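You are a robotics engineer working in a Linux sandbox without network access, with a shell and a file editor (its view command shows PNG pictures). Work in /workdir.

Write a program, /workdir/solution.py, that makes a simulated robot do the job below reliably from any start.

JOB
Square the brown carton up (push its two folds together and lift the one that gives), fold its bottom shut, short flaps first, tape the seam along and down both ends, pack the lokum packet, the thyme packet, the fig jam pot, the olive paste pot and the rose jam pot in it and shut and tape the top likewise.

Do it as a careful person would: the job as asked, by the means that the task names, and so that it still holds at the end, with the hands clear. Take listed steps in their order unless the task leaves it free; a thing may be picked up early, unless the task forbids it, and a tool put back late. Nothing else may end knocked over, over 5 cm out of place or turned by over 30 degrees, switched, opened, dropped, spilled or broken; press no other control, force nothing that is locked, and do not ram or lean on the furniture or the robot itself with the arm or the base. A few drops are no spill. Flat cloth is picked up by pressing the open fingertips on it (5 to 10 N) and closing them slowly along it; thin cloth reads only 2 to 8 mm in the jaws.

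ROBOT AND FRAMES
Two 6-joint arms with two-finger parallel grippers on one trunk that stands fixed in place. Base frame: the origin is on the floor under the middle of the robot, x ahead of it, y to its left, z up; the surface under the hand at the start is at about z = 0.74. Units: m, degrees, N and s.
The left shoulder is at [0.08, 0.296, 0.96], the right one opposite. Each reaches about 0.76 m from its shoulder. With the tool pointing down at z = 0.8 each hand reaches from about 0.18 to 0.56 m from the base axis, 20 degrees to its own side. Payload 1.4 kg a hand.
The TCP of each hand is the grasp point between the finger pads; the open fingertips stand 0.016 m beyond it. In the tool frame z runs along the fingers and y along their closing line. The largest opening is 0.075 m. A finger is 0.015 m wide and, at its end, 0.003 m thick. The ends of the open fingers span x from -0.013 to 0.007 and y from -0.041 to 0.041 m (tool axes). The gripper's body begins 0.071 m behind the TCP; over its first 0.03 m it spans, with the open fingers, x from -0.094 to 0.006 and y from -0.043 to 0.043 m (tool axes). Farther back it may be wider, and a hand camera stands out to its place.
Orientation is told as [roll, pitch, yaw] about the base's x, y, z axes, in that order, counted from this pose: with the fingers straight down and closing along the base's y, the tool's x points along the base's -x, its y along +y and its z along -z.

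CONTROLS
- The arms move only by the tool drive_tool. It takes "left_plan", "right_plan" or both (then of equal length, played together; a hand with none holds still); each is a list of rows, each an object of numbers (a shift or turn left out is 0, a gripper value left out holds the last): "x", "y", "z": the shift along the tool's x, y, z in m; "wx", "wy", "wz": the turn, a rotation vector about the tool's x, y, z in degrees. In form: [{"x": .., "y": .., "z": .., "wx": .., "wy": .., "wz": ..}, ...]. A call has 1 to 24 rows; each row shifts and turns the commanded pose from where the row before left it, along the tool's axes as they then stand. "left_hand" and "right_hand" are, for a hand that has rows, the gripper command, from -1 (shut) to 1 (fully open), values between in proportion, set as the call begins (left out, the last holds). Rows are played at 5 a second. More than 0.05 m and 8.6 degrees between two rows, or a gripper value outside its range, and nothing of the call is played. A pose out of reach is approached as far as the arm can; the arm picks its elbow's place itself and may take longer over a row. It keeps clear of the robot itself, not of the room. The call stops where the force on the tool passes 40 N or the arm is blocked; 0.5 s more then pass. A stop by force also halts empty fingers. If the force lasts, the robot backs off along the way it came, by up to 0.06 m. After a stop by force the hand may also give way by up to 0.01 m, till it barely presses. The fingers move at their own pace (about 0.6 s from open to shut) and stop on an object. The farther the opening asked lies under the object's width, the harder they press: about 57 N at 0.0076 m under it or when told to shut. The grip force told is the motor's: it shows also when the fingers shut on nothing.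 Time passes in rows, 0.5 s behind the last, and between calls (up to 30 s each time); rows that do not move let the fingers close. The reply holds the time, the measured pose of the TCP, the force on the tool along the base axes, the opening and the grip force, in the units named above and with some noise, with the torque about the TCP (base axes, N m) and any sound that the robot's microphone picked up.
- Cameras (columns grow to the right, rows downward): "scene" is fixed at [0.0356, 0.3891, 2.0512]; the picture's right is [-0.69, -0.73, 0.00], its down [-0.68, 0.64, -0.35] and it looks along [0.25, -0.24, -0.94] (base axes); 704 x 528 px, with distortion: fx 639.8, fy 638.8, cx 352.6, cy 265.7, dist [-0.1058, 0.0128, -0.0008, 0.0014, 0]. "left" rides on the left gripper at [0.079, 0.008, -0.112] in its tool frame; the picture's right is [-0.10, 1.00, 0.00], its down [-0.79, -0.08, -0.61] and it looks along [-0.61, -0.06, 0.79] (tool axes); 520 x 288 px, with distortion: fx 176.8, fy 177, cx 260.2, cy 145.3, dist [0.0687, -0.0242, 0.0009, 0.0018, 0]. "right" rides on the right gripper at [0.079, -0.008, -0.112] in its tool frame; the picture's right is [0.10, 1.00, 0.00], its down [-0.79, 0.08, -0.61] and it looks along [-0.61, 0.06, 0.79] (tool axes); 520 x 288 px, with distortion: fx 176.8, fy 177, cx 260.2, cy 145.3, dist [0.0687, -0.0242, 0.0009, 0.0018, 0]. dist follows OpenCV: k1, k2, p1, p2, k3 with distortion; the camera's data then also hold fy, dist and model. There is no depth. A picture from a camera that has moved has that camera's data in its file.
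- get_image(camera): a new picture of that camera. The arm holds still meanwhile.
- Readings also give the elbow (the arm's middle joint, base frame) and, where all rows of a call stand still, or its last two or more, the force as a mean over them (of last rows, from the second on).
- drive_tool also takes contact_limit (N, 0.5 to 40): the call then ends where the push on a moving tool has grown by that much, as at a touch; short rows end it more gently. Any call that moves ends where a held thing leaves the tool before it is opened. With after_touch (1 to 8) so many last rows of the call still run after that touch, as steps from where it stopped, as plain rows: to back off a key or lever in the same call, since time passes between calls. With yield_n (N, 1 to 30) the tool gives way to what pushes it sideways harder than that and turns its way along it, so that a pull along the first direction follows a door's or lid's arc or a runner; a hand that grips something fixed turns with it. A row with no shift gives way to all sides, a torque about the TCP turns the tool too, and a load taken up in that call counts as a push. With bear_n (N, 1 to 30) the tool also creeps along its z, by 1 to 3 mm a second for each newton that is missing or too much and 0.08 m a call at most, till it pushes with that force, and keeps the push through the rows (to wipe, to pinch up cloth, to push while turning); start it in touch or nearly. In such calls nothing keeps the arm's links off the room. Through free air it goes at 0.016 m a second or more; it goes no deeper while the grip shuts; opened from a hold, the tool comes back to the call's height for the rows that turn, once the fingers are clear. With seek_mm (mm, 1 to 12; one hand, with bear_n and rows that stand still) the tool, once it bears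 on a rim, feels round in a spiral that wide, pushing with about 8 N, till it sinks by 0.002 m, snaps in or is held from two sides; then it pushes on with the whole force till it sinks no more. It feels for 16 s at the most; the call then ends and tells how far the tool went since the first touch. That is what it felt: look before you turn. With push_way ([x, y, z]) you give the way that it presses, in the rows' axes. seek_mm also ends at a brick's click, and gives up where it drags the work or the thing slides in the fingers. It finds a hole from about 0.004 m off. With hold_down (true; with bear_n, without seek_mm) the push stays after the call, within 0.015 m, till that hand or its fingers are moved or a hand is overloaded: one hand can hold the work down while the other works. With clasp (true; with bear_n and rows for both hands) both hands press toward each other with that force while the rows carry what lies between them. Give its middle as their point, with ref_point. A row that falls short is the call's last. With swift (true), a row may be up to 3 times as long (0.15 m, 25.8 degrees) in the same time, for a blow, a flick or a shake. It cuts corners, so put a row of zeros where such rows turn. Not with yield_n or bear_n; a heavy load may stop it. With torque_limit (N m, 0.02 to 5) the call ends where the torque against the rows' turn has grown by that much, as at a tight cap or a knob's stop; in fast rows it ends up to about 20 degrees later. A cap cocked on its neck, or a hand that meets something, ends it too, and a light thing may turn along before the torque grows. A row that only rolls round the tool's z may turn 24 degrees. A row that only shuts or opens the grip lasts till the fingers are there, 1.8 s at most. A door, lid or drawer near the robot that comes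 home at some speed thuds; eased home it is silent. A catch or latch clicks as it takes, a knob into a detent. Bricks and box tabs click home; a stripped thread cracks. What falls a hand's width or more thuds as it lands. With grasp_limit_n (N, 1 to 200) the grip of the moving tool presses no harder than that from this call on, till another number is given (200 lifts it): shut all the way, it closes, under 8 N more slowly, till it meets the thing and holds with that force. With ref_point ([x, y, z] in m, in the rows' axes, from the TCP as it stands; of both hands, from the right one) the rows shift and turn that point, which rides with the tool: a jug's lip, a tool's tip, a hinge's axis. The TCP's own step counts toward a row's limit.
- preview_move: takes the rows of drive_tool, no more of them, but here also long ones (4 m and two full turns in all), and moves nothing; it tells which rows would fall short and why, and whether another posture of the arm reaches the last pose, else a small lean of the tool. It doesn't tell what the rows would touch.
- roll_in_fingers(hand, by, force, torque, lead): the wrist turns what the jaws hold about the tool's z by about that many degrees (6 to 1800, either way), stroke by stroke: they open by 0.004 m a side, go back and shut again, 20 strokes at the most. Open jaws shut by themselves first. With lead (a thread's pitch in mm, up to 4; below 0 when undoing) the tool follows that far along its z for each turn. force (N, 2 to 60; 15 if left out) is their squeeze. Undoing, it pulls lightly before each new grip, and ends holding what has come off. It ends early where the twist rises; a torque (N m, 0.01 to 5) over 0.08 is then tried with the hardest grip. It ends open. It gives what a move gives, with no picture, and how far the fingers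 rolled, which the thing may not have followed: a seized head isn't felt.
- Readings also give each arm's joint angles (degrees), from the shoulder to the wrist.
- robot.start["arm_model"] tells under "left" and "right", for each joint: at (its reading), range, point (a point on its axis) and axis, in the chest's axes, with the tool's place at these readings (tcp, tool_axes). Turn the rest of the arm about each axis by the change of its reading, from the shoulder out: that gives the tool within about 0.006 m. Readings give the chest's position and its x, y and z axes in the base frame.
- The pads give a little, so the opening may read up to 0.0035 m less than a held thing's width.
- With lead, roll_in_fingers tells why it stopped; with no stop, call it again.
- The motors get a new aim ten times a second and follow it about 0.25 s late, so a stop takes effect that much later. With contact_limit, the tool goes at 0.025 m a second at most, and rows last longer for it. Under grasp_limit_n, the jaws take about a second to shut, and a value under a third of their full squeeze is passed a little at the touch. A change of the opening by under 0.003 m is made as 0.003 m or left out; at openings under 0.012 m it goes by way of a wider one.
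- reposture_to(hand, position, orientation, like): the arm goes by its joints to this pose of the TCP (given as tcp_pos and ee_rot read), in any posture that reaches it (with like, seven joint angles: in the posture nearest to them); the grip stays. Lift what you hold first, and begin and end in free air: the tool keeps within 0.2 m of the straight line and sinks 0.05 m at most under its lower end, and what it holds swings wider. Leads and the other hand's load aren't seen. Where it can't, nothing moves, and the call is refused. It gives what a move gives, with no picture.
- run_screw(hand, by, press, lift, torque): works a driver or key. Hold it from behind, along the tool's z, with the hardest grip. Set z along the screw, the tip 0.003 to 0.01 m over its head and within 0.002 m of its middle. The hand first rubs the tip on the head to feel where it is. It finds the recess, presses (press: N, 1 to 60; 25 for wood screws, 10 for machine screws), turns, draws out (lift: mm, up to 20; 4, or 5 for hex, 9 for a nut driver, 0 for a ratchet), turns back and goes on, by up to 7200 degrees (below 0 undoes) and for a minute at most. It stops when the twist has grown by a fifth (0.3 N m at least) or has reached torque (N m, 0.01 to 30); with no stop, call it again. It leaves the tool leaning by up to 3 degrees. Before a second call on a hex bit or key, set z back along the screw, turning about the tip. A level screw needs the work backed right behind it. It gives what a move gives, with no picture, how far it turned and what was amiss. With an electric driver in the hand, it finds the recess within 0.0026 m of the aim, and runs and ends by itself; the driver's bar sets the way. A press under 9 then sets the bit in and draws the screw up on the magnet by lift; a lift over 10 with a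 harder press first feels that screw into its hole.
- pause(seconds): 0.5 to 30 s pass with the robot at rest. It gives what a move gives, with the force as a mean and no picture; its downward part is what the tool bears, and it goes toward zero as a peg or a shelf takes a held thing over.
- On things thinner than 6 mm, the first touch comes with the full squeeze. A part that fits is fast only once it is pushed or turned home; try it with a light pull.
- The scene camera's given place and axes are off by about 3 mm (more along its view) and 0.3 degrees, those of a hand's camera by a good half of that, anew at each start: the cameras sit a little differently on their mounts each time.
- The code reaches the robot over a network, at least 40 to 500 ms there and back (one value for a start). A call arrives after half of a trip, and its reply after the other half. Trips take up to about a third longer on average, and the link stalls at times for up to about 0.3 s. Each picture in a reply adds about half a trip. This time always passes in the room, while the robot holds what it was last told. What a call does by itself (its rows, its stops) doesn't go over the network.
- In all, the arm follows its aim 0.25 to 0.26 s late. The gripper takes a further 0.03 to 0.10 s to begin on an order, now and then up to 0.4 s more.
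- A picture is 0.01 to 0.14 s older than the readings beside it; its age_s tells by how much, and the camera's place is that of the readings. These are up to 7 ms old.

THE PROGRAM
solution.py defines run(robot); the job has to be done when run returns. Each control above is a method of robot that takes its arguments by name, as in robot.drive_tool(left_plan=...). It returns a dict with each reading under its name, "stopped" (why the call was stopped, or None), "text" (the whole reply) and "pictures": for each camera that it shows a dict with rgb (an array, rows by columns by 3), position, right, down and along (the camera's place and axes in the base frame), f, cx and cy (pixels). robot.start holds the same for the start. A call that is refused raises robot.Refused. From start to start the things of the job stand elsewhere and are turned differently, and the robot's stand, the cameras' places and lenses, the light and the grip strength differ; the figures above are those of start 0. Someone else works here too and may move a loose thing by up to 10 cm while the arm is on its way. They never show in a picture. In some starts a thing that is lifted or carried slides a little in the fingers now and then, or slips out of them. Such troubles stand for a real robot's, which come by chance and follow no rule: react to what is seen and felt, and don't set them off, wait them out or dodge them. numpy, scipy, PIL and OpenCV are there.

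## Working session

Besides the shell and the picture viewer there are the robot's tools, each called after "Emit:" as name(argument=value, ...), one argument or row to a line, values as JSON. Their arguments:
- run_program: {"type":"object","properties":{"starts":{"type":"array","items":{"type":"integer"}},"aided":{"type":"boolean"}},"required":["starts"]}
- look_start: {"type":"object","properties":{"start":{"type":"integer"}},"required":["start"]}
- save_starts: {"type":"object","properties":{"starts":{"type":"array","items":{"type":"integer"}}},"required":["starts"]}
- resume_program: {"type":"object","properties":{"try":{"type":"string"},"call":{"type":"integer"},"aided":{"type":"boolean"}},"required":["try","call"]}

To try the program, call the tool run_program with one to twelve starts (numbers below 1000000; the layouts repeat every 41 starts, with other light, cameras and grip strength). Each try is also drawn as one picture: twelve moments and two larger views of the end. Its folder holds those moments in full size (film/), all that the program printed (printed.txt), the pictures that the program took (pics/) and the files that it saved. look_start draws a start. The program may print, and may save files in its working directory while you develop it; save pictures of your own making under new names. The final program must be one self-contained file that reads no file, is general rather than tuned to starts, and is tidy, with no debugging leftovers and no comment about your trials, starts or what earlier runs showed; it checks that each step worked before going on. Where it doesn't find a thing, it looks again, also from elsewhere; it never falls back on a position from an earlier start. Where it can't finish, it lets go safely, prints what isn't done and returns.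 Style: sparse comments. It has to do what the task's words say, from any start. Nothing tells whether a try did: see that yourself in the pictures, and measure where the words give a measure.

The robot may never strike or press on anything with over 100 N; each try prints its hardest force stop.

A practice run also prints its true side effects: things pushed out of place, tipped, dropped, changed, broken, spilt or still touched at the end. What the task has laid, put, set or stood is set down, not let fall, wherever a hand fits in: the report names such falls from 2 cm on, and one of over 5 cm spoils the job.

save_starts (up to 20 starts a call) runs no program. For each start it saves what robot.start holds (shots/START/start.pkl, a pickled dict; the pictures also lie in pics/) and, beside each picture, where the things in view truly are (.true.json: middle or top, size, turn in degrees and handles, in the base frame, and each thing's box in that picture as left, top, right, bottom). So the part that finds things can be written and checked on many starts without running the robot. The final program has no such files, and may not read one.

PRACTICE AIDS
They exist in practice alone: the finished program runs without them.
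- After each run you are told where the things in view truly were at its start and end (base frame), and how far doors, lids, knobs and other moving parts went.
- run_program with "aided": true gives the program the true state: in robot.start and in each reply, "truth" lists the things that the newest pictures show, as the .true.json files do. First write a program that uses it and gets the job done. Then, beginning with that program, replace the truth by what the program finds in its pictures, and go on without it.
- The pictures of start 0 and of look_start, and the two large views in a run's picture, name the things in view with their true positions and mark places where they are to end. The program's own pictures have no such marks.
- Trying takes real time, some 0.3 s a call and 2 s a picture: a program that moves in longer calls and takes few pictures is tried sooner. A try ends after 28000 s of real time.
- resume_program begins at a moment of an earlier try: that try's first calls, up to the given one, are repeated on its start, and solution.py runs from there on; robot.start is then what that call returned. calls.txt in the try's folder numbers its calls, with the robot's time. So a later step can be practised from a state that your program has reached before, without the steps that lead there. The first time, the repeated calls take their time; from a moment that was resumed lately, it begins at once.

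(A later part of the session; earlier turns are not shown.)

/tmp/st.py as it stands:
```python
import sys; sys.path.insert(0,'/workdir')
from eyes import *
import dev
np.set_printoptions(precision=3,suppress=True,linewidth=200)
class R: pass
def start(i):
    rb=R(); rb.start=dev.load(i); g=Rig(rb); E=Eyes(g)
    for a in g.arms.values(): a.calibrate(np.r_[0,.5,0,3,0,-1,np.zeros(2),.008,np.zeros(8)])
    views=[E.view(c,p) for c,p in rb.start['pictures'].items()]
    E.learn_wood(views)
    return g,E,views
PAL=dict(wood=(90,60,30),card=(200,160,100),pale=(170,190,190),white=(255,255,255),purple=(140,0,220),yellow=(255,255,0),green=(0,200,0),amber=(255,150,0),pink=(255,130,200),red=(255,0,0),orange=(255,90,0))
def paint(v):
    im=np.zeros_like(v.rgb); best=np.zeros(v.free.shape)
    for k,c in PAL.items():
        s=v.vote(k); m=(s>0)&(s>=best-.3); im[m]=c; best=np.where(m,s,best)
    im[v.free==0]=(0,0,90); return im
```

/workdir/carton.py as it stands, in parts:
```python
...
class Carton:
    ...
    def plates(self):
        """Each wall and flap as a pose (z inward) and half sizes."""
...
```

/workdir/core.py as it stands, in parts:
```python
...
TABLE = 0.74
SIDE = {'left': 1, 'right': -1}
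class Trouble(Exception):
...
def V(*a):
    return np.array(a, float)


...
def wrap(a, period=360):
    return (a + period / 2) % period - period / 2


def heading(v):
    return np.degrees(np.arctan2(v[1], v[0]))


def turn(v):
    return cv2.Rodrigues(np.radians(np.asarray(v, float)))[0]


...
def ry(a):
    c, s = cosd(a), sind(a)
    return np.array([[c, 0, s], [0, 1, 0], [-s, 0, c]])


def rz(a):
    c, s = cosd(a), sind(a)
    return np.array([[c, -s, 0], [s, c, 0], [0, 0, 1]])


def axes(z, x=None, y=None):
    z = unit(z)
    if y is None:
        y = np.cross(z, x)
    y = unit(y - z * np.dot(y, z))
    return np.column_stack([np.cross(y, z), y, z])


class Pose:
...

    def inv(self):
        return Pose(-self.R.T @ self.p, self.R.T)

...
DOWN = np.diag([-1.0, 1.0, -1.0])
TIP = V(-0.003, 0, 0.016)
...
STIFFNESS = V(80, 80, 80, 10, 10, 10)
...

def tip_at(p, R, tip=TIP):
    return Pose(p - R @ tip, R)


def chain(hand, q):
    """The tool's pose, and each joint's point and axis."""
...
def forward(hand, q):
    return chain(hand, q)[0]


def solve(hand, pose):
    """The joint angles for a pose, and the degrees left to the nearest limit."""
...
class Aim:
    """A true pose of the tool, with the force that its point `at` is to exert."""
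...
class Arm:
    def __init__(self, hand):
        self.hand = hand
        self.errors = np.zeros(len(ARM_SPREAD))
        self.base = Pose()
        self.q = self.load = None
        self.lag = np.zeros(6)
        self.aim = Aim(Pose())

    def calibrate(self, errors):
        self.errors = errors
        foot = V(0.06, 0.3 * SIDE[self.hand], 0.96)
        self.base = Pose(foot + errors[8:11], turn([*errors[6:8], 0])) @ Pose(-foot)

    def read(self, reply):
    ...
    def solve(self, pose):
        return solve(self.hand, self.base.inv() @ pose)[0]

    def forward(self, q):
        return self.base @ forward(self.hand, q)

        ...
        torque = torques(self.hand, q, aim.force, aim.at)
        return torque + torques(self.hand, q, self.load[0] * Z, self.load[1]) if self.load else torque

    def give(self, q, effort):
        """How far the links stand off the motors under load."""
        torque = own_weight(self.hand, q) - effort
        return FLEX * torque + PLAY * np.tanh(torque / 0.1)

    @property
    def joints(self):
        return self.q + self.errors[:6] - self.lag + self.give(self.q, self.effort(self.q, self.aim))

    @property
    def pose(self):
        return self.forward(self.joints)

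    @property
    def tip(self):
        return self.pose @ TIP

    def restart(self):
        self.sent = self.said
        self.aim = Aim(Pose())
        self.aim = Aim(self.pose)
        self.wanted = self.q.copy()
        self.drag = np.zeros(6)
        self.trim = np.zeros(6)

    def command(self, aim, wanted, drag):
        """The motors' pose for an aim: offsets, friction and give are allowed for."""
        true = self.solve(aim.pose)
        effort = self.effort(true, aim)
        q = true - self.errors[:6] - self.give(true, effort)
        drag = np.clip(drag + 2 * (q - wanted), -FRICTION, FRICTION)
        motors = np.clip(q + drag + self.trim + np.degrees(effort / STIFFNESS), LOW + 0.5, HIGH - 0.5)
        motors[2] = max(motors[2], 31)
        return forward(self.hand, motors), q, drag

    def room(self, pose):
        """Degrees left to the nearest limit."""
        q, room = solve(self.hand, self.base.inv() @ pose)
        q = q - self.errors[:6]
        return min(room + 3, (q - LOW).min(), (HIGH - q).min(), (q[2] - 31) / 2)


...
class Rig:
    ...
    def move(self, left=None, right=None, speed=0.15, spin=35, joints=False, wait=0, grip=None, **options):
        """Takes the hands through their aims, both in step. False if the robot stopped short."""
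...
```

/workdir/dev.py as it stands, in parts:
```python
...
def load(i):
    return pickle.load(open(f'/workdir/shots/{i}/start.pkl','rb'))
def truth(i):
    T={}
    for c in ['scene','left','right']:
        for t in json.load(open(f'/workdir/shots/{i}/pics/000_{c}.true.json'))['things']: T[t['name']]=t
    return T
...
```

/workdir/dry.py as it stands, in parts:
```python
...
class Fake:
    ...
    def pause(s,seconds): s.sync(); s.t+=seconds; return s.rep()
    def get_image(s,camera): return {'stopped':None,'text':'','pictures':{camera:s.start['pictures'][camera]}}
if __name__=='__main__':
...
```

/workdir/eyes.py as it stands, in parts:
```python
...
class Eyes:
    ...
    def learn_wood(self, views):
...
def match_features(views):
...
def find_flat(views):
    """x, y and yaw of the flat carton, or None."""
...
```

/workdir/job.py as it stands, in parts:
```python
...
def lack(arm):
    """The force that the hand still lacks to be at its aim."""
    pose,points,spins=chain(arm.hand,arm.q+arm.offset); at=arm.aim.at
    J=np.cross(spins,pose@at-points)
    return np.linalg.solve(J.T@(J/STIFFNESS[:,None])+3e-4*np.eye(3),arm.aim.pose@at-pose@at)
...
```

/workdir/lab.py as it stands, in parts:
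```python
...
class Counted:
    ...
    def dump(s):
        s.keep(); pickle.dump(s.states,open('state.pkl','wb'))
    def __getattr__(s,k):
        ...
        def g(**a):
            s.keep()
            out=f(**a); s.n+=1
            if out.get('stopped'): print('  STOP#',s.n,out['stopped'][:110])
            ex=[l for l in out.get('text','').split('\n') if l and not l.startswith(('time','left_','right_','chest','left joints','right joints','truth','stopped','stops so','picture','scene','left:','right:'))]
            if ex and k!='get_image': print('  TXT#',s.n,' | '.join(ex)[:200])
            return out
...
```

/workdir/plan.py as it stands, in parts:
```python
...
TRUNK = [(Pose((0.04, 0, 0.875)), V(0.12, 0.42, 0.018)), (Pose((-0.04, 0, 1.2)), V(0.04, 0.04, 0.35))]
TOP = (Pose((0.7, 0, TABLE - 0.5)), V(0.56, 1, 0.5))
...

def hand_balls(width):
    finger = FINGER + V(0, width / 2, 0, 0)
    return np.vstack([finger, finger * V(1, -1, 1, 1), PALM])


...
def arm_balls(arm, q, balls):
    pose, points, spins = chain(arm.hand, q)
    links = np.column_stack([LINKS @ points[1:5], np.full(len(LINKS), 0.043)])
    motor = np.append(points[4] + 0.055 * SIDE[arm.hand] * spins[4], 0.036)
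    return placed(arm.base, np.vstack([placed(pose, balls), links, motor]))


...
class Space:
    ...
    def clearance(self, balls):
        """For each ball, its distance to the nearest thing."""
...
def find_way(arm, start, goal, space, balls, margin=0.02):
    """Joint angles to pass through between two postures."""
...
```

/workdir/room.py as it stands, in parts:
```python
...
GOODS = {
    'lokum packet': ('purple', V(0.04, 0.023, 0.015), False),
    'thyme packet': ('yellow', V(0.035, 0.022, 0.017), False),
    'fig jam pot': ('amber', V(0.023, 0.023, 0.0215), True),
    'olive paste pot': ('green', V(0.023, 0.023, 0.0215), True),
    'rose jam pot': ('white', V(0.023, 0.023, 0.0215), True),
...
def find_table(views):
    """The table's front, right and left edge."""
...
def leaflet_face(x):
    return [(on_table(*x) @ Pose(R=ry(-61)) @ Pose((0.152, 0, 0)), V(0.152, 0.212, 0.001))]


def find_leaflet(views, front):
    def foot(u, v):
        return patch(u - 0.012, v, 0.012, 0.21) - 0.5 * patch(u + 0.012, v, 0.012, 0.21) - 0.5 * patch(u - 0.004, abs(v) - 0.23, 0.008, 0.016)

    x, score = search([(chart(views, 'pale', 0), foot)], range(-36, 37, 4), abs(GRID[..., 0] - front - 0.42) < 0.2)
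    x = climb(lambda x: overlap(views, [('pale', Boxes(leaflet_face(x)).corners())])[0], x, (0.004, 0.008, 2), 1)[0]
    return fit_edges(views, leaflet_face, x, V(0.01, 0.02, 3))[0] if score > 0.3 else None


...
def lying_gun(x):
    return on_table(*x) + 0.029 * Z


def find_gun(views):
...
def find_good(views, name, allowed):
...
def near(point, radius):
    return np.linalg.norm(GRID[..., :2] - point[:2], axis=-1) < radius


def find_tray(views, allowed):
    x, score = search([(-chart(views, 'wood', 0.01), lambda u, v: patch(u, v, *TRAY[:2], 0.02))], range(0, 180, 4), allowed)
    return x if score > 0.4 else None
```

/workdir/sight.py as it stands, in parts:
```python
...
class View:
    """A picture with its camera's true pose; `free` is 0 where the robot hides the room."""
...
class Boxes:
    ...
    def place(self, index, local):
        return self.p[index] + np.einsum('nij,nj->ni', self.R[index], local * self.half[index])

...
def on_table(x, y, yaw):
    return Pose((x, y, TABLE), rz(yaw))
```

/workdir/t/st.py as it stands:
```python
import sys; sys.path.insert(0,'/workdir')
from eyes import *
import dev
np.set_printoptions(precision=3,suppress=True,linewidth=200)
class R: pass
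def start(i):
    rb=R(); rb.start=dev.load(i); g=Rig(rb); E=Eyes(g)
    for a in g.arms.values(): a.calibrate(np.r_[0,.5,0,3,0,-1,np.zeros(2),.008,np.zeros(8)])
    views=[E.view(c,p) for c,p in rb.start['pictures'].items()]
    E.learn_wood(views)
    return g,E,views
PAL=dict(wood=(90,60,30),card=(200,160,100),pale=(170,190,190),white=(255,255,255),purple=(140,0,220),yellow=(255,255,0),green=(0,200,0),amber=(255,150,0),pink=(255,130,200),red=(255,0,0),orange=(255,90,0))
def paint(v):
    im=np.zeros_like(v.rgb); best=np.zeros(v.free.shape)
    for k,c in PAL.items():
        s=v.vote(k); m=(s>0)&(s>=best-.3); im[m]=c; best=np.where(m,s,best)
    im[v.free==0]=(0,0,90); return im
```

```bash
cd /workdir; python - <<'E'
import dev,numpy as np,json
for i in range(40):
    T=dev.truth(i)
    if 'cream gift tray' in T: print(i,T['cream gift tray'],T['olive paste pot'])
print(json.load(open('shots/0/pics/000_scene.true.json')).keys())
r=dev.load(0); print(r.keys(), r['pictures']['left'].keys())
E
grep -h -o '"name": "[a-z ]*"' runs/05[34]*/pics/*.json | sort | uniq -c
```

```text
0 {'name': 'cream gift tray', 'centre': [0.421, 0.308, 0.746], 'size': [0.27, 0.15, 0.012], 'yaw': 68.0, 'tilt': 0, 'foot_top_z': [0.74, 0.752], 'box': [339, 92, 480, 174]} {'name': 'olive paste pot', 'centre': [0.38, 0.309, 0.765], 'size': [0.046, 0.046, 0.043], 'yaw': 68.0, 'tilt': 0, 'foot_top_z': [0.744, 0.787], 'box': [408, 121, 448, 151]}
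1 {'name': 'cream gift tray', 'centre': [0.44, 0.165, 0.746], 'size': [0.27, 0.15, 0.012], 'yaw': -13.0, 'tilt': 0, 'foot_top_z': [0.74, 0.752], 'box': [364, 40, 536, 179]} {'name': 'olive paste pot', 'centre': [0.434, 0.205, 0.765], 'size': [0.046, 0.046, 0.043], 'yaw': -13.0, 'tilt': 0, 'foot_top_z': [0.744, 0.787], 'box': [449, 114, 499, 146]}
5 {'name': 'cream gift tray', 'centre': [0.589, 0.325, 0.746], 'size': [0.27, 0.15, 0.012], 'yaw': 45.0, 'tilt': 0, 'foot_top_z': [0.74, 0.752], 'box': [351, 155, 414, 218]} {'name': 'olive paste pot', 'centre': [0.551, 0.341, 0.765], 'size': [0.046, 0.046, 0.043], 'yaw': 45.0, 'tilt': 0, 'foot_top_z': [0.744, 0.787], 'box': [376, 183, 405, 203]}
6 {'name': 'cream gift tray', 'centre': [0.531, 0.239, 0.746], 'size': [0.27, 0.15, 0.012], 'yaw': -124.0, 'tilt': 0, 'foot_top_z': [0.74, 0.752], 'box': [340, 127, 453, 217]} {'name': 'olive paste pot', 'centre': [0.571, 0.231, 0.765], 'size': [0.046, 0.046, 0.043], 'yaw': -124.0, 'tilt': 0, 'foot_top_z': [0.744, 0.787], 'box': [375, 183, 399, 209]}
8 {'name': 'cream gift tray', 'centre': [0.387, 0.196, 0.746], 'size': [0.27, 0.15, 0.012], 'yaw': 19.0, 'tilt': 0, 'foot_top_z': [0.74, 0.752], 'box': [366, 16, 484, 159]} {'name': 'olive paste pot', 'centre': [0.36, 0.227, 0.765], 'size': [0.046, 0.046, 0.043], 'yaw': 19.0, 'tilt': 0, 'foot_top_z': [0.744, 0.787], 'box': [421, 80, 467, 111]}
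11 {'name': 'cream gift tray', 'centre': [0.393, 0.262, 0.746], 'size': [0.27, 0.15, 0.012], 'yaw': -46.0, 'tilt': 0, 'foot_top_z': [0.74, 0.752], 'box': [325, 75, 490, 185]} {'name': 'olive paste pot', 'centre': [0.41, 0.299, 0.765], 'size': [0.046, 0.046, 0.043], 'yaw': -46.0, 'tilt': 0, 'foot_top_z': [0.744, 0.787], 'box': [400, 143, 440, 173]}
14 {'name': 'cream gift tray', 'centre': [0.53, 0.005, 0.746], 'size': [0.27, 0.15, 0.012], 'yaw': 88.0, 'tilt': 0, 'foot_top_z': [0.74, 0.752], 'box': [277, 123, 389, 175]} {'name': 'olive paste pot', 'centre': [0.491, -0.009, 0.765], 'size': [0.046, 0.046, 0.043], 'yaw': 88.0, 'tilt': 0, 'foot_top_z': [0.744, 0.787], 'box': [321, 133, 344, 156]}
16 {'name': 'cream gift tray', 'centre': [0.473, 0.112, 0.746], 'size': [0.27, 0.15, 0.012], 'yaw': -94.0, 'tilt': 0, 'foot_top_z': [0.74, 0.752], 'box': [316, 121, 428, 182]} {'name': 'olive paste pot', 'centre': [0.512, 0.125, 0.765], 'size': [0.046, 0.046, 0.043], 'yaw': -94.0, 'tilt': 0, 'foot_top_z': [0.744, 0.787], 'box': [350, 160, 375, 183]}
19 {'name': 'cream gift tray', 'centre': [0.478, 0.132, 0.746], 'size': [0.27, 0.15, 0.012], 'yaw': -124.0, 'tilt': 0, 'foot_top_z': [0.74, 0.752], 'box': [329, 83, 430, 173]} {'name': 'olive paste pot', 'centre': [0.518, 0.123, 0.765], 'size': [0.046, 0.046, 0.043], 'yaw': -124.0, 'tilt': 0, 'foot_top_z': [0.744, 0.787], 'box': [360, 140, 386, 162]}
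23 {'name': 'cream gift tray', 'centre': [0.531, 0.097, 0.746], 'size': [0.27, 0.15, 0.012], 'yaw': 101.0, 'tilt': 0, 'foot_top_z': [0.74, 0.752], 'box': [326, 133, 458, 194]} {'name': 'olive paste pot', 'centre': [0.497, 0.075, 0.765], 'size': [0.046, 0.046, 0.043], 'yaw': 101.0, 'tilt': 0, 'foot_top_z': [0.744, 0.787], 'box': [363, 147, 398, 176]}
25 {'name': 'cream gift tray', 'centre': [0.533, 0.221, 0.746], 'size': [0.27, 0.15, 0.012], 'yaw': 3.0, 'tilt': 0, 'foot_top_z': [0.74, 0.752], 'box': [347, 141, 430, 207]} {'name': 'olive paste pot', 'centre': [0.515, 0.258, 0.765], 'size': [0.046, 0.046, 0.043], 'yaw': 3.0, 'tilt': 0, 'foot_top_z': [0.744, 0.787], 'box': [377, 177, 405, 202]}
26 {'name': 'cream gift tray', 'centre': [0.559, 0.231, 0.746], 'size': [0.27, 0.15, 0.012], 'yaw': 61.0, 'tilt': 0, 'foot_top_z': [0.74, 0.752], 'box': [332, 129, 430, 197]} {'name': 'olive paste pot', 'centre': [0.519, 0.236, 0.765], 'size': [0.046, 0.046, 0.043], 'yaw': 61.0, 'tilt': 0, 'foot_top_z': [0.744, 0.787], 'box': [373, 155, 403, 180]}
27 {'name': 'cream gift tray', 'centre': [0.512, 0.29, 0.746], 'size': [0.27, 0.15, 0.012], 'yaw': 171.0, 'tilt': 0, 'foot_top_z': [0.74, 0.752], 'box': [351, 103, 472, 193]} {'name': 'olive paste pot', 'centre': [0.521, 0.25, 0.765], 'size': [0.046, 0.046, 0.043], 'yaw': 171.0, 'tilt': 0, 'foot_top_z': [0.744, 0.787], 'box': [371, 150, 401, 174]}
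29 {'name': 'cream gift tray', 'centre': [0.46, 0.24, 0.746], 'size': [0.27, 0.15, 0.012], 'yaw': 138.0, 'tilt': 0, 'foot_top_z': [0.74, 0.752], 'box': [330, 90, 467, 173]} {'name': 'olive paste pot', 'centre': [0.445, 0.202, 0.765], 'size': [0.046, 0.046, 0.043], 'yaw': 138.0, 'tilt': 0, 'foot_top_z': [0.744, 0.787], 'box': [365, 134, 399, 162]}
35 {'name': 'cream gift tray', 'centre': [0.5, 0.147, 0.746], 'size': [0.27, 0.15, 0.012], 'yaw': -56.0, 'tilt': 0, 'foot_top_z': [0.74, 0.752], 'box': [334, 102, 493, 184]} {'name': 'olive paste pot', 'centre': [0.523, 0.181, 0.765], 'size': [0.046, 0.046, 0.043], 'yaw': -56.0, 'tilt': 0, 'foot_top_z': [0.744, 0.787], 'box': [402, 157, 439, 185]}
37 {'name': 'cream gift tray', 'centre': [0.519, 0.375, 0.746], 'size': [0.27, 0.15, 0.012], 'yaw': 170.0, 'tilt': 0, 'foot_top_z': [0.74, 0.752], 'box': [359, 127, 470, 195]} {'name': 'olive paste pot', 'centre': [0.527, 0.335, 0.765], 'size': [0.046, 0.046, 0.043], 'yaw': 170.0, 'tilt': 0, 'foot_top_z': [0.744, 0.787], 'box': [370, 169, 398, 193]}
38 {'name': 'cream gift tray', 'centre': [0.326, 0.222, 0.746], 'size': [0.27, 0.15, 0.012], 'yaw': 34.0, 'tilt': 0, 'foot_top_z': [0.74, 0.752], 'box': [354, 15, 455, 159]} {'name': 'olive paste pot', 'centre': [0.293, 0.246, 0.765], 'size': [0.046, 0.046, 0.043], 'yaw': 34.0, 'tilt': 0, 'foot_top_z': [0.744, 0.787], 'box': [414, 76, 458, 108]}
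39 {'name': 'cream gift tray', 'centre': [0.491, 0.26, 0.746], 'size': [0.27, 0.15, 0.012], 'yaw': 6.0, 'tilt': 0, 'foot_top_z': [0.74, 0.752], 'box': [355, 120, 455, 200]} {'name': 'olive paste pot', 'centre': [0.472, 0.296, 0.765], 'size': [0.046, 0.046, 0.043], 'yaw': 6.0, 'tilt': 0, 'foot_top_z': [0.744, 0.787], 'box': [398, 156, 430, 180]}
dict_keys(['time_s', 'things'])
dict_keys(['stopped', 'text', 'time', 'left_tcp_pos', 'left_ee_rot', 'left_ft_force', 'left_wrist_torque', 'left_gripper_width', 'left_grip_force', 'left_joint angles', 'left_elbow', 'right_tcp_pos', 'right_ee_rot', 'right_ft_force', 'right_wrist_torque', 'right_gripper_width', 'right_grip_force', 'right_joint angles', 'right_elbow', 'chest position', 'chest axes', 'pictures', 'arm_model']) dict_keys(['position', 'right', 'down', 'along', 'f', 'cx', 'cy', 'fy', 'dist', 'model', 'age_s', 'rgb'])
```

```bash
cd /workdir; cat > t/lay.py <<'E'
from st import *
from room import *
import pickle
REL={'lokum packet':(-.058,-.037),'thyme packet':(.062,-.037),'fig jam pot':(-.096,.037),'olive paste pot':(-.016,.037),'rose jam pot':(.064,.037)}
L=pickle.load(open('/workdir/layouts.pkl','rb'))
def layout(i):
    T=dev.truth(i); goods={}
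    for k in GOODS:
        t=T.get(k)
        if t: goods[k]=V(*t.get('centre',t.get('top'))[:2],t.get('yaw',0))
    return T,goods
if __name__=='__main__':
  for i in (0,14,38):
    T,goods=layout(i); t=T['cream gift tray']; F=on_table(*t['centre'][:2],t['yaw'])
    print({k[:3]:(F.inv()@V(*x[:2],TABLE)*1000).round(0)[:2].tolist() for k,x in goods.items()})
E
python t/lay.py
```

```text
{'lok': [-65.0, -40.0], 'thy': [55.0, -40.0], 'fig': [-94.0, 38.0], 'oli': [-14.0, 38.0], 'ros': [65.0, 38.0]}
{'lok': [-65.0, -40.0], 'thy': [55.0, -39.0], 'fig': [-95.0, 38.0], 'oli': [-15.0, 38.0], 'ros': [65.0, 38.0]}
{'lok': [-64.0, -40.0], 'thy': [55.0, -40.0], 'fig': [-95.0, 39.0], 'oli': [-14.0, 38.0], 'ros': [65.0, 38.0]}
```

```bash
cd /workdir; cat > t/lay.py <<'E'
from st import *
from room import *
import pickle
REL={'lokum packet':(-.065,-.04),'thyme packet':(.055,-.04),'fig jam pot':(-.095,.038),'olive paste pot':(-.015,.038),'rose jam pot':(.065,.038)}
L=pickle.load(open('/workdir/layouts.pkl','rb'))
def layout(i):
    T=dev.truth(i)
    for k in GOODS:
        t=T.get(k)
        if t and 'centre' in t:
            F=on_table(*t['centre'][:2],t['yaw'])@Pose((-REL[k][0],-REL[k][1],0)); return F,{k:F@Pose((*REL[k],.004+GOODS[k][1][2])) for k in GOODS}
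    return None,None
def leaning(az,lean): return rz(az)@ry(-lean)@DOWN
if __name__=='__main__':
  arm=Arm('left'); arm.calibrate(np.r_[0,.5,0,3,0,-1,np.zeros(2),.008,np.zeros(8)])
  for i in range(40):
    F,goods=layout(i)
    if F is None: print(i,'?'); continue
    left=dict(goods); out=[]
    while left:
        best={}
        for k,P in left.items():
            half=GOODS[k][1]; sp=Space([TOP,(F+.006*Z,V(.135,.075,.003))]+[(Q,GOODS[n][1]*(V(.85,.85,1) if GOODS[n][2] else 1)) for n,Q in left.items() if n!=k]); HB=hand_balls(2*half[1]+.014)
            az0=heading(P.p-V(.06,.3,0)); yaw=heading(P.R[:,0])
            for az in (range(0,360,15) if GOODS[k][2] else [yaw+s+d for s in (0,180) for d in (-10,0,10)]):
              if abs(wrap(az-az0))>115: continue
              for side in (0,-15,15):
                for lean in range(0,61,5):
                    G=tip_at(P.p+(half[2]-.011)*Z,rz(az)@rx(side)@ry(-lean)@DOWN,V(-.003,0,.006))
                    if arm.room(G)>4 and sp.clearance(arm_balls(arm,arm.solve(G),HB)).min()>-.001:
                        best[k]=min(best.get(k,(99,)),(lean+abs(side)*.9,lean,side)); break
        if not best: out+=[k[:3]+':XX' for k in left]; break
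        k=min(best,key=best.get); out.append(f'{k[:3]}:{best[k][1]}'+("'" if best[k][2] else '')); del left[k]
    print(i,(F.p[:2]*100).round(),round(heading(F.R[:,0])),*out)
E
python t/lay.py
```

```text
0 [42. 31.] 68 lok:0 thy:0 fig:0 oli:0 ros:0
1 [44. 17.] -13 lok:0 thy:0 fig:0 oli:0 ros:0
2 [63. 16.] -142 thy:5 ros:0' lok:30 oli:35 fig:45
3 [60. 17.] 162 ros:0 thy:5 oli:0' lok:35 fig:40
4 [46. 34.] -75 lok:0 thy:0 fig:0 oli:0 ros:0
5 [59. 33.] 45 fig:0 oli:0 lok:5 ros:0' thy:30
6 [53. 24.] -124 lok:0 thy:0 oli:0 ros:0 fig:0'
7 [50. 34.] -168 thy:0 oli:0 ros:0 lok:5 fig:0'
8 [39. 20.] 19 lok:0 thy:0 fig:0 oli:0 ros:0
9 [46. 23.] 30 lok:0 thy:0 fig:0 oli:0 ros:0
10 [62. 19.] 38 fig:0 oli:0 ros:0' lok:25 thy:30'
11 [39. 26.] -46 lok:0 thy:0 fig:0 oli:0 ros:0
12 [61. 14.] 22 fig:0 oli:0' lok:20 ros:30 thy:45
13 [49. 13.] -75 lok:0 thy:0 fig:0 oli:0 ros:0
14 [53.  1.] 88 oli:0 ros:0 thy:0' fig:0' lok:45
15 [58. 17.] 62 fig:0 oli:0 ros:0 thy:0' lok:XX
16 [47. 11.] -94 lok:0 thy:0 fig:0 oli:0 ros:0
17 [62. 29.] 1 fig:0 lok:5 oli:0' thy:30 ros:35
18 [49. 21.] -98 lok:0 thy:0 fig:0 oli:0 ros:0
19 [48. 13.] -124 lok:0 thy:0 fig:0 oli:0 ros:0
20 [69. 25.] -161 ros:0' thy:20 oli:45 lok:50 fig:XX
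21 [54. 15.] 163 thy:0 oli:0 ros:0 fig:0' lok:20
22 [61. 32.] 169 ros:0 thy:5 oli:0' lok:35 fig:35
23 [53. 10.] 101 thy:0 oli:0 ros:0 fig:0' lok:30
24 [60. 22.] -160 thy:0 ros:0 oli:0' lok:25 fig:40
25 [53. 22.] 3 lok:0 fig:0 oli:0 ros:0 thy:15
26 [56. 23.] 61 lok:0 fig:0 oli:0 ros:0 thy:0'
27 [51. 29.] 171 thy:0 oli:0 ros:0 lok:10 fig:0'
28 [58. 18.] 68 fig:0 oli:0 ros:0 thy:0' lok:XX
29 [46. 24.] 138 lok:0 thy:0 fig:0 oli:0 ros:0
30 [56. 21.] -3 lok:0 fig:0 oli:0 ros:0' thy:20
31 [58. 24.] 23 lok:0 fig:0 oli:0 ros:0' thy:25
32 [59. 14.] 159 ros:0 thy:5 oli:0' lok:35 fig:40
33 [53. 13.] -19 lok:0 fig:0 oli:0 ros:0' thy:20
34 [60. 34.] -77 lok:0 thy:0 fig:0' oli:0' ros:0'
35 [50. 15.] -56 lok:0 thy:0 fig:0 oli:0 ros:0
36 [60. 28.] 1 lok:0 fig:0 oli:0 thy:30 ros:30
37 [52. 37.] 170 thy:0 oli:0 ros:0 fig:0' lok:15
38 [33. 22.] 34 lok:0 thy:0 fig:0 oli:0 ros:0
39 [49. 26.] 6 lok:0 fig:0 oli:0 ros:0 thy:5
```

```bash
cd /workdir
python - <<'E'
s=open('/workdir/core.py').read()
s=s.replace('''def tip_at(p, R, tip=TIP):''','''def leaning(azimuth, lean):
    """The tool pointing down and, by the lean, toward the azimuth, with the camera underneath."""
    return rz(azimuth) @ ry(-lean) @ DOWN


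def tip_at(p, R, tip=TIP):''')
s=s.replace('''    def inv(self):''','''    @property
    def yaw(self):
        return heading(self.R[:, 0])

    def inv(self):''')
s=s.replace('''        self.base = Pose()
        self.q = self.load = None''','''        self.foot = V(0.06, 0.3 * SIDE[hand], 0.96)
        self.base = Pose()
        self.q = self.load = None''')
s=s.replace('''        foot = V(0.06, 0.3 * SIDE[self.hand], 0.96)
        self.base = Pose(foot + errors[8:11], turn([*errors[6:8], 0])) @ Pose(-foot)''','''        self.base = Pose(self.foot + errors[8:11], turn([*errors[6:8], 0])) @ Pose(-self.foot)''')
s=s.replace('''    def command(self, aim, wanted, drag):''','''    def lack(self):
        """The force that the hand still lacks to be at its aim."""
        pose, points, spins = chain(self.hand, self.joints)
        J = np.cross(spins, pose @ self.aim.at - points)
        miss = self.aim.pose @ self.aim.at - self.pose @ self.aim.at
        return np.linalg.solve(J.T @ (J / STIFFNESS[:, None]) + 3e-4 * np.eye(3), miss)

    def command(self, aim, wanted, drag):''')
open('/workdir/core.py','w').write(s)
E
cat > work.py <<'E'
from room import *

# ---------------------------------------------------------------- moving about and looking round

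NOTHING = np.zeros((0, 4))


def pose_of(aim):
    return aim.pose if isinstance(aim, Aim) else aim


def lookouts(hand, mount):
    """Postures to look from, with their cameras' places and axes."""
    rng, found = np.random.default_rng(1), []
    while len(found) < 2500:
        R = leaning(rng.uniform(-180, 180), rng.uniform(0, 75)) @ rz(rng.uniform(-180, 180))
        pose = Pose(rng.uniform((0.2, -0.2, 0.8), (0.62, 0.65, 1.1)) * V(1, SIDE[hand], 1), R)
        q, room = solve(hand, pose)
        if room > 12 and q[2] > 45:
            found.append((q, (pose @ mount).p, (pose @ mount).R))
    return [np.array(column) for column in zip(*found)]


def in_sight(places, frames, points):
    """The share of the points that each hand camera shows past its own fingers."""
    x, y, z = np.einsum('cpi,cij->jcp', points - places[:, None], frames)
    return ((z > 0.08) & (abs(x) < 1.25 * z) & (y > -0.72 * z) & (y < np.where(abs(x) < 0.55 * z, -0.1, 0.65) * z)).mean(1)


class Worker:
    def __init__(self, robot):
        self.robot, self.rig = robot, Rig(robot)
        self.arms, self.left, self.right = self.rig.arms, self.rig.left, self.rig.right
        self.eyes = Eyes(self.rig)
        self.lookouts = {hand: lookouts(hand, self.eyes.mounts[hand]) for hand in SIDE}
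        self.held = {hand: NOTHING for hand in SIDE}
        self.things = {'unknown': [(Pose((0.6, 0, TABLE)), V(0.46, 0.9, 0.07)), (Pose((0.83, -0.15, TABLE)), V(0.3, 0.5, 0.3))]}
        self.carton = None

    def space(self, hand=None, skip=()):
        """What the hand has to keep clear of; without a hand, the room alone."""
        boxes = TRUNK + [TOP] + [box for name, boxes in self.things.items() if name not in skip for box in boxes]
        if self.carton and 'carton' not in skip:
            boxes += self.carton.plates().values()
        others = [self.balls(other, self.arms[other].aim.pose) for other in SIDE if hand not in (other, None)]
        return Space(boxes, *others)

    def balls(self, hand, pose, width=None):
        arm = self.arms[hand]
        return arm_balls(arm, arm.solve(pose), np.vstack([hand_balls(arm.width if width is None else width), self.held[hand]]))

    def margin(self, hand, aims, width, space):
        """The least of the degrees to the joints' limits and the millimetres to the room, fingertips aside."""
        arm, poses = self.arms[hand], [pose_of(aim) for aim in aims]
        room = min(arm.room(pose) for pose in poses)
        if room < 0:
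            return room - 100
        return min(room, min(1000 * np.delete(space.clearance(self.balls(hand, pose, width)), FINGERTIPS).min() + 4 for pose in poses))

    def choose(self, hand, options, aims, width=0, space=None, cost=lambda option: 0, ample=14):
        """The option whose aims the arm reaches best."""
        space, best = space or self.space(skip=['carton']), (-np.inf, None, None)
        for option in sorted(options, key=cost):
            if ample - cost(option) <= best[0]:
                break
            margin = self.margin(hand, aims(option), width, space)
            best = max(best, (min(margin, ample) - cost(option), margin, option), key=lambda entry: entry[0])
        if best[1] < 0:
            raise Trouble(f'the {hand} hand cannot get there')
        return best[2]

    def travel(self, hand, goal, width=None, skip=(), margin=0.02):
        arm = self.arms[hand]
        balls = np.vstack([hand_balls(max(arm.width, width or 0)), self.held[hand]])
        grip = {} if width is None else {hand: width / 0.0375 - 1}
        for _ in range(2):
            way = find_way(arm, arm.solve(arm.aim.pose), arm.solve(pose_of(goal)), self.space(hand, skip), balls, margin)
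            if self.rig.move(**{hand: [arm.forward(q) for q in way]}, joints=True, speed=0.22, spin=40, grip=grip):
                return
        raise Trouble(f'the {hand} arm is stopped on its way')

    def watch(self, hand, points, distance=0.33, berth=0.06, unlike=None):
        """Takes the hand to where its camera shows the points and the arm doesn't hide them from above."""
        arm, space = self.arms[hand], self.space(hand)
        joints, places, frames = self.lookouts[hand]
        ways = points.mean(0) - places
        score = (in_sight(places, frames, points) - 3 * abs(np.linalg.norm(ways, axis=1) - distance) + 0.4 * np.minimum(-ways[:, 2] / distance, 0.7)
                 - 0.002 * np.abs(joints - arm.joints).max(1) + 1.5 * np.minimum(SIDE[hand] * -ways[:, 1], 0.1))
        if unlike is not None:
            score += 3 * np.minimum(np.linalg.norm(places - unlike, axis=1), 0.2)
        rays = points - self.eyes.scene.p
        rays /= np.linalg.norm(rays, axis=1, keepdims=True)
        best = (-np.inf, None)
        for k in np.argsort(-score):
            if score[k] < best[0]:
                break
            balls = arm_balls(arm, joints[k], hand_balls(0))
            if space.clearance(balls).min() > berth:
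                hidden = np.linalg.norm(np.cross((balls[:, :3] - self.eyes.scene.p)[:, None], rays), axis=2) < balls[:, 3:] + 0.01
                best = max(best, (score[k] - hidden.any(0).mean(), k))
        self.travel(hand, arm.forward(joints[best[1]]), 0)

    def views(self, *cameras):
        return [self.eyes.view(camera) for camera in cameras or ('scene', 'left', 'right')]

    def park(self, hand):
        self.travel(hand, Pose((0.24, 0.55 * SIDE[hand], 1.0), leaning(55 * SIDE[hand], 15)), 0 if not len(self.held[hand]) else None, margin=0.03)

    def tour(self, hand, marks, count=12):
        """Views of the marks from postures as unlike as can be."""
        arm, space = self.arms[hand], self.space(hand)
        joints, places, frames = self.lookouts[hand]
        share = [in_sight(places, frames, points) for points in marks]
        good = np.flatnonzero((share[0] >= 0.5) & (np.linalg.norm(places - marks[0].mean(0), axis=1) < 0.6))
        good = [k for k in good if space.clearance(arm_balls(arm, joints[k], hand_balls(0))).min() > 0.05]
        chosen, apart = [], np.full(len(good), 200.0)
        for _ in range(count):
            chosen.append(good[np.argmax(apart * (1 + share[0][good] + share[1][good]))])
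            apart = np.minimum(apart, np.linalg.norm((joints[good] - joints[chosen[-1]]) * V(1, 1, 1, 1, 1, 0.6), axis=1))
        views = []
        while chosen:
            chosen.sort(key=lambda k: -np.abs(joints[k] - arm.joints).max())
            self.travel(hand, arm.forward(joints[chosen.pop()]), 0, margin=0.035)
            views += self.views(hand)
        self.park(hand)
        return views

    def survey(self):
        """Finds the arms' errors and the things on the table."""
        for hand in SIDE:
            self.park(hand)
        views = self.views()
        self.eyes.learn_wood(views)
        leaflet = find_leaflet(views[:1], find_table(views[:1])[0])
        if leaflet is not None:
            self.things['unknown'][1:] = leaflet_boxes(leaflet)
        board = on_table(*(V(0.66, -0.15, 0) if leaflet is None else leaflet))
        marks = [board @ np.array([[x, y, 1.8 * x] for x in (0.02, 0.11) for y in (-0.15, 0, 0.15)]),
                 board @ np.array([[x, y, 0] for x in (-0.3, -0.12) for y in (-0.15, 0.15)])]
        for hand in SIDE:
            views += self.tour(hand, marks)
        self.eyes.learn_wood(views)
        matches = match_features(views)
        self.eyes.calibrate(views, matches, (0.1, 0.07, 0.05, 0.03, 0.02, 0.015, 0.01, 0.007))
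        self.eyes.calibrate(views, matches, (0.012, 0.009, 0.006, 0.005, 0.004, 0.004), find_flat(views))
        for arm in self.arms.values():
            arm.rebase()
        return views
E
python - <<'E'
s=open('/workdir/plan.py').read()
s=s.replace('''def hand_balls(width):''','''FINGERTIPS = [0, 1, 6, 7]


def hand_balls(width):''').replace('''0.5]])


FINGERTIPS''','''0.5]])
FINGERTIPS''')
open('/workdir/plan.py','w').write(s)
s=open('/workdir/room.py').read()
s=s.replace('''def find_leaflet(views, front):''','''def leaflet_boxes(x):
    return [(leaflet_face(x)[0][0], V(0.156, 0.216, 0.005)), (on_table(*x) @ Pose((0.13, 0, 0)), V(0.08, 0.216, 0.09))]


def find_leaflet(views, front):''')
open('/workdir/room.py','w').write(s)
s=open('/workdir/core.py').read()
s=s.replace('''    def restart(self):
        self.sent = self.said
        self.aim = Aim(Pose())
        self.aim = Aim(self.pose)
        self.wanted = self.q.copy()
        self.drag = np.zeros(6)
        self.trim = np.zeros(6)
''','''    def rebase(self):
        """Takes the present pose as the aim."""
        self.aim = Aim(Pose())
        self.aim = Aim(self.pose)
        self.wanted = self.q.copy()

    def restart(self):
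        self.rebase()
        self.sent = self.said
        self.drag, self.trim = np.zeros((2, 6))
''')
open('/workdir/core.py','w').write(s)
E
cat > harness.py <<'E'
import pickle, glob, time, traceback, re, os
from steps import *
np.set_printoptions(precision=3,suppress=True,linewidth=200)
class Tap:
    """counts calls, logs stops and sounds, keeps the truth"""
    def __init__(s,r): s.r=r; s.n=0; s.start=r.start; s.Refused=r.Refused; s.truth={}; s.t=0; s.note(r.start)
    def note(s,out):
        s.t=out.get('time',s.t)
        for t in out.get('truth',[]): s.truth[t['name']]=dict(t,n=s.n)
    def __getattr__(s,k):
        if k.startswith('__'): raise AttributeError(k)
        f=getattr(s.r,k)
        def g(**a):
            try: out=f(**a)
            except s.Refused as e: log('REFUSED',k,str(e)[:200]); raise
            s.n+=1; s.note(out)
            if out.get('stopped'): log('  STOP',out['stopped'][:130])
            ex=[l for l in out.get('text','').split('\n') if l and not l.startswith(('time','left_','right_','chest','left joints','right joints','truth','stopped','stops so','picture','scene','left:','right:'))]
            if ex and k!='get_image': log('  TXT',' | '.join(ex)[:200])
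            return out
        return g
TAP=[None]
def log(*a):
    with open('log.txt','a') as f: print(f'#{TAP[0].n}',*a,file=f)
def mm(v): return np.round(np.asarray(v)*1000).astype(int).tolist()
def xyw(x): return None if x is None else '(%.0f %.0f %.1f)'%tuple(np.asarray(x)*V(1000,1000,1))
SHOTS=[]
_view=Eyes.view
def view(self,camera,picture=None):
    v=_view(self,camera,picture); tap=TAP[0]
    if tap:
        v.n=tap.n; SHOTS.append(dict(n=tap.n,camera=camera,pose=v.pose,joints=v.joints,wood=dict(self.wood),f=v.f,centre=v.centre,lens=v.lens,
            balls=np.vstack([arm_balls(a,a.joints,hand_balls(a.width)) for a in self.rig.arms.values()]),truth={k:t for k,t in tap.truth.items() if t['n']==tap.n}))
    return v
Eyes.view=view
def load_views(run,ns=None):
    d=sorted(glob.glob(f'/workdir/runs/{run}*'))[-1]; out=[]
    for s in pickle.load(open(d+'/shots.pkl','rb')):
        if ns is not None and s['n'] not in ns: continue
        rgb=cv2.imread(f"{d}/pics/{s['n']:03d}_{s['camera']}.png")[...,::-1].copy()
        v=View(s['camera'],dict(rgb=rgb,f=s['f'][0],fy=s['f'][1],cx=s['centre'][0],cy=s['centre'][1],dist=s['lens']),s['pose'],s['balls'],s['wood']); v.joints,v.n,v.truth=s['joints'],s['n'],s['truth']; out.append(v)
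    return out
def checkpoint(job,name):
    tap=job.robot; job.robot=job.rig.robot=None; reply,job.rig.reply=job.rig.reply,None; lk,job.lookouts=job.lookouts,None
    pickle.dump((job,tap.n,tap.truth),open(f'state_{name}.pkl','wb')); job.robot=job.rig.robot=tap; job.rig.reply=reply; job.lookouts=lk
    log(f'== {name} t={tap.t:.0f} cpu={time.process_time():.0f} real={time.time()-T0:.0f}')
def restore(run,name):
    return pickle.load(open(sorted(glob.glob(f'/workdir/runs/{run}*'))[-1]+f'/state_{name}.pkl','rb'))
T0=time.time()
def begin(robot,cls,resume=None):
    tap=TAP[0]=Tap(robot)
    if not resume: return cls(tap)
    job,tap.n,tap.truth=restore(*resume); job.__class__=cls; job.robot=job.rig.robot=tap; job.rig.reply=robot.start
    job.lookouts={hand:lookouts(hand,job.eyes.mounts[hand]) for hand in SIDE}
    return job
def finish(): pickle.dump(SHOTS,open('shots.pkl','wb'))
def guarded(f):
    try: f()
    except Exception as e: log('EXC',traceback.format_exc()[-900:]); print('EXC',repr(e)[:100])
    finish()
E
echo "from work import *" > steps.py
cat > solution.py <<'E'
import sys
sys.path.insert(0,'/workdir')
from harness import *
def run(robot):
    job=begin(robot,Worker)
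    def go():
        views=job.survey()
        for s,v in zip(SHOTS,views): s['pose']=v.pose
        log('errors',job.left.errors[:11]*np.r_[[1]*8,[1000]*3],job.right.errors[:11]*np.r_[[1]*8,[1000]*3])
        T=job.robot.truth; c=T['brown carton']; flat=find_flat(views)
        log('flat',xyw(flat),xyw(V(*(V(*c['centre'])+rz(c['yaw'])@V(.07,0,0))[:2],c['yaw'])))
        tb=find_table(views); lf=find_leaflet(views,tb[0]); gun=find_gun(views); log('table',mm(tb),'leaflet',xyw(lf),'gun',xyw(gun))
        checkpoint(job,'survey')
        job.things['unknown'][1:]=leaflet_boxes(lf)
        on=(GRID[...,0]>tb[0])&(GRID[...,1]<.6); lk=find_good(views,'lokum packet',on); tray=find_tray(views,near(lk,.12)); log('tray',xyw(tray))
        job.watch('left',on_table(*tray)@(CORNERS*V(.12,.06,.02)+.02*Z),.3,.03); job.watch('right',lying_gun(gun)@(CORNERS*V(.14,.04,.02)),.3,.03); job.views()
        job.watch('left',on_table(*tray)@(CORNERS*V(.12,.06,.02)+.02*Z),.3,.03,job.eyes.place('left',job.left.joints).p); job.views('left')
        job.things['unknown'][:1]=[(on_table(*tray),V(.135,.075,.05)),(lying_gun(gun),V(.155,.065,.03))]
        for h,p,az in (('left',V(tb[0]+.05,-.0,TABLE),-45),('right',V(tb[0]+.05,-.55,TABLE),-35)):
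            p=min((V(x,y,TABLE) for x in np.arange(max(.3,tb[0]+.03),.5,.02) for y in SIDE[h]*np.arange(-.1,.5,.02) if y<tb[2]-.03 and Space([b for b in job.things['unknown']]+[(on_table(*flat),V(.17,.12,.01))]).clearance(np.array([[x,y,TABLE,.045]]))[0]>0),key=lambda p:abs(np.linalg.norm((p-job.arms[h].foot)[:2])-.38))
            P=tip_at(p,leaning(heading(p-job.arms[h].foot),10)); job.travel(h,P+.1*Z,0); job.rig.move(**{h:P+.025*Z},speed=.08,wait=1); a=job.arms[h]; log(h,'free',mm(a.tip),mm(a.tip-a.aim.pose@TIP))
            job.rig.move(**{h:[P,Aim(P,-3*Z)]},speed=.03,wait=2); log(h,'touch',mm(a.tip),a.felt); job.rig.move(**{h:Aim(P,-10*Z)},wait=2); log(h,'press',mm(a.tip),a.felt); job.views(h); job.rig.move(**{h:[P,P+.1*Z]})
    guarded(go)
E
cat dry.py
```

```text
import sys,os; sys.path.insert(0,'/workdir')
import lab as labmod
from lab import *
class Fake:
    dry=True
    class Refused(Exception): pass
    def __init__(s,st=34):
        s.start=pickle.load(open(f'/workdir/shots/{st}/start.pkl','rb')); s.t=0
        import dev; s.start['truth']=list(dev.truth(st).values())
        s.cmd=None; s.w={h:.075 for h in SIDE}
    def sync(s):
        g=labmod.LAB[-1].g
        if s.cmd is None: s.cmd={h:g.arms[h].sent for h in SIDE}; s.w={h:g.arms[h].width for h in SIDE}
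    def rep(s):
        r={'stopped':None,'text':'','pictures':{}}
        for h in SIDE:
            q,m=solve(h,s.cmd[h]); 
            r[h+'_tcp_pos']=s.cmd[h].p; r[h+'_ee_rot']=Rotation.from_matrix(s.cmd[h].R@DOWN).as_euler('xyz',degrees=True)
            r[h+'_joint angles']=list(np.insert(q,2,0)); r[h+'_gripper_width']=s.w[h]; r[h+'_ft_force']=[0,0,0]
        return r
    def drive_tool(s,**a):
        s.sync()
        for h in SIDE:
            lo=99
            for r in a.get(h+'_plan',[]):
                s.cmd[h]=s.cmd[h]@Pose([r.get(k,0) for k in 'xyz'],turn([r.get('w'+k,0) for k in 'xyz'])); lo=min(lo,solve(h,s.cmd[h])[1])
            if lo<1.5: print('   TIGHT',h,'call',labmod.LAB[-1].n+1,round(lo,1),solve(h,s.cmd[h])[0].round(0))
            if h+'_hand' in a: s.w[h]=(a[h+'_hand']+1)*.0375
        s.t+=.7+.2*len(a.get('left_plan') or a.get('right_plan'))
        return s.rep()
    def reposture_to(s,**a): s.sync(); return s.rep()
    def pause(s,seconds): s.sync(); s.t+=seconds; return s.rep()
    def get_image(s,camera): return {'stopped':None,'text':'','pictures':{camera:s.start['pictures'][camera]}}
if __name__=='__main__':
    os.makedirs('/tmp/dry/pics',exist_ok=True); os.chdir('/tmp/dry')
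    import runpy; f=Fake(); runpy.run_path('/workdir/solution.py')['run'](f); print('dry time',f.t)
```

```bash
cd /workdir; cat > dry.py <<'E'
import sys,os; sys.path.insert(0,'/workdir')
import harness
from harness import *
class Fake:
    dry=True
    class Refused(Exception): pass
    def __init__(s,st=34):
        import dev; s.start=dev.load(st); s.t=0; s.start['truth']=list(dev.truth(st).values())
        s.cmd={h:Pose(s.start[h+'_tcp_pos'],Rotation.from_euler('xyz',s.start[h+'_ee_rot'],degrees=True).as_matrix()@DOWN) for h in SIDE}; s.w={h:.075 for h in SIDE}; s.feel={h:0 for h in SIDE}
    def rep(s):
        r={'stopped':None,'text':'','pictures':{},'time':s.t}
        for h in SIDE:
            q,m=solve(h,s.cmd[h])
            r[h+'_tcp_pos']=s.cmd[h].p; r[h+'_ee_rot']=Rotation.from_matrix(s.cmd[h].R@DOWN).as_euler('xyz',degrees=True)
            r[h+'_joint angles']=list(np.insert(q,2,0)); r[h+'_gripper_width']=s.w[h]; r[h+'_ft_force']=[0,0,0]
        return r
    def drive_tool(s,**a):
        for h in SIDE:
            lo=99
            for r in a.get(h+'_plan',[]):
                s.cmd[h]=s.cmd[h]@Pose([r.get(k,0) for k in 'xyz'],turn([r.get('w'+k,0) for k in 'xyz'])); lo=min(lo,solve(h,s.cmd[h])[1])
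            if lo<1.5: log('   TIGHT',h,round(lo,1),solve(h,s.cmd[h])[0].round(0))
            if h+'_hand' in a: s.w[h]=(a[h+'_hand']+1)*.0375
        s.t+=.7+.2*len(a.get('left_plan') or a.get('right_plan'))
        return s.rep()
    def reposture_to(s,**a): return s.rep()
    def pause(s,seconds): s.t+=seconds; return s.rep()
    def get_image(s,camera): return {'stopped':None,'text':'','pictures':{camera:s.start['pictures'][camera]}}
if __name__=='__main__':
    os.makedirs('/tmp/dry',exist_ok=True); os.chdir('/tmp/dry'); open('log.txt','w')
    import runpy; f=Fake(int(sys.argv[1])); runpy.run_path('/workdir/solution.py')['run'](f); print('dry time',f.t); print(open('log.txt').read()[-3000:])
E
cat > t/a.py <<'E'
from dry import *
os.chdir('/tmp/dry')
for st in (14,4,32):
    t=time.time(); f=Fake(st); job=begin(f,Worker); print(time.time()-t)
    job.eyes.calibrate=lambda *a:0; import work; work.match_features=lambda v:0; work.find_flat=lambda v:0
    V_=job.survey(); print(f.t,time.time()-t,TAP[0].n); print(np.array([v.joints for v in V_[3:15]]).round())
E
mkdir -p /tmp/dry; python t/a.py 2>&1 | tail -22; grep -c TIGHT /tmp/dry/log.txt
```

```text
 [  63.  -42.  141.   49.  108.  -41.]
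 [  71.   11.  105.    5.  139.  -63.]
 [  70.   41.   63.   67.  145.  -53.]
 [  26.   39.   65.   61.   75.  -97.]
 [ -14.   12.  111.   58.   43.  -98.]
 [  -0.   -2.  119.   -2.   38. -105.]
 [  65.   -3.  112.    5.  114.   95.]
 [ -11.  -15.  162.  -12.   34.   97.]]
1.5388684272766113
94.80000000000001 2.3836989402770996 59
[[ 16.  48.  55.  54.  44. -66.]
 [ 31.  36.  85.   2.  61. -59.]
 [ 41.  -3. 115.  -1.  96. -21.]
 [ 44.  32.  78.  36.  54.   6.]
 [ 36.  34.  71.  47. 108.  30.]
 [ 34.  31.  75.  37.  67.  99.]
 [ 28.  40.  64.  75.  36.  81.]
 [ 62.  22. 115.  -3. 108. 100.]
 [ 26.  33. 107. -19.  35.  20.]
 [ 58.  18.  77.  49. 102. -57.]
 [ 73.  50.  67.  65. 153. -77.]
 [ 57.  22. 119.  12. 156. -93.]]grep: /tmp/dry/log.txt: No such file or directory
```

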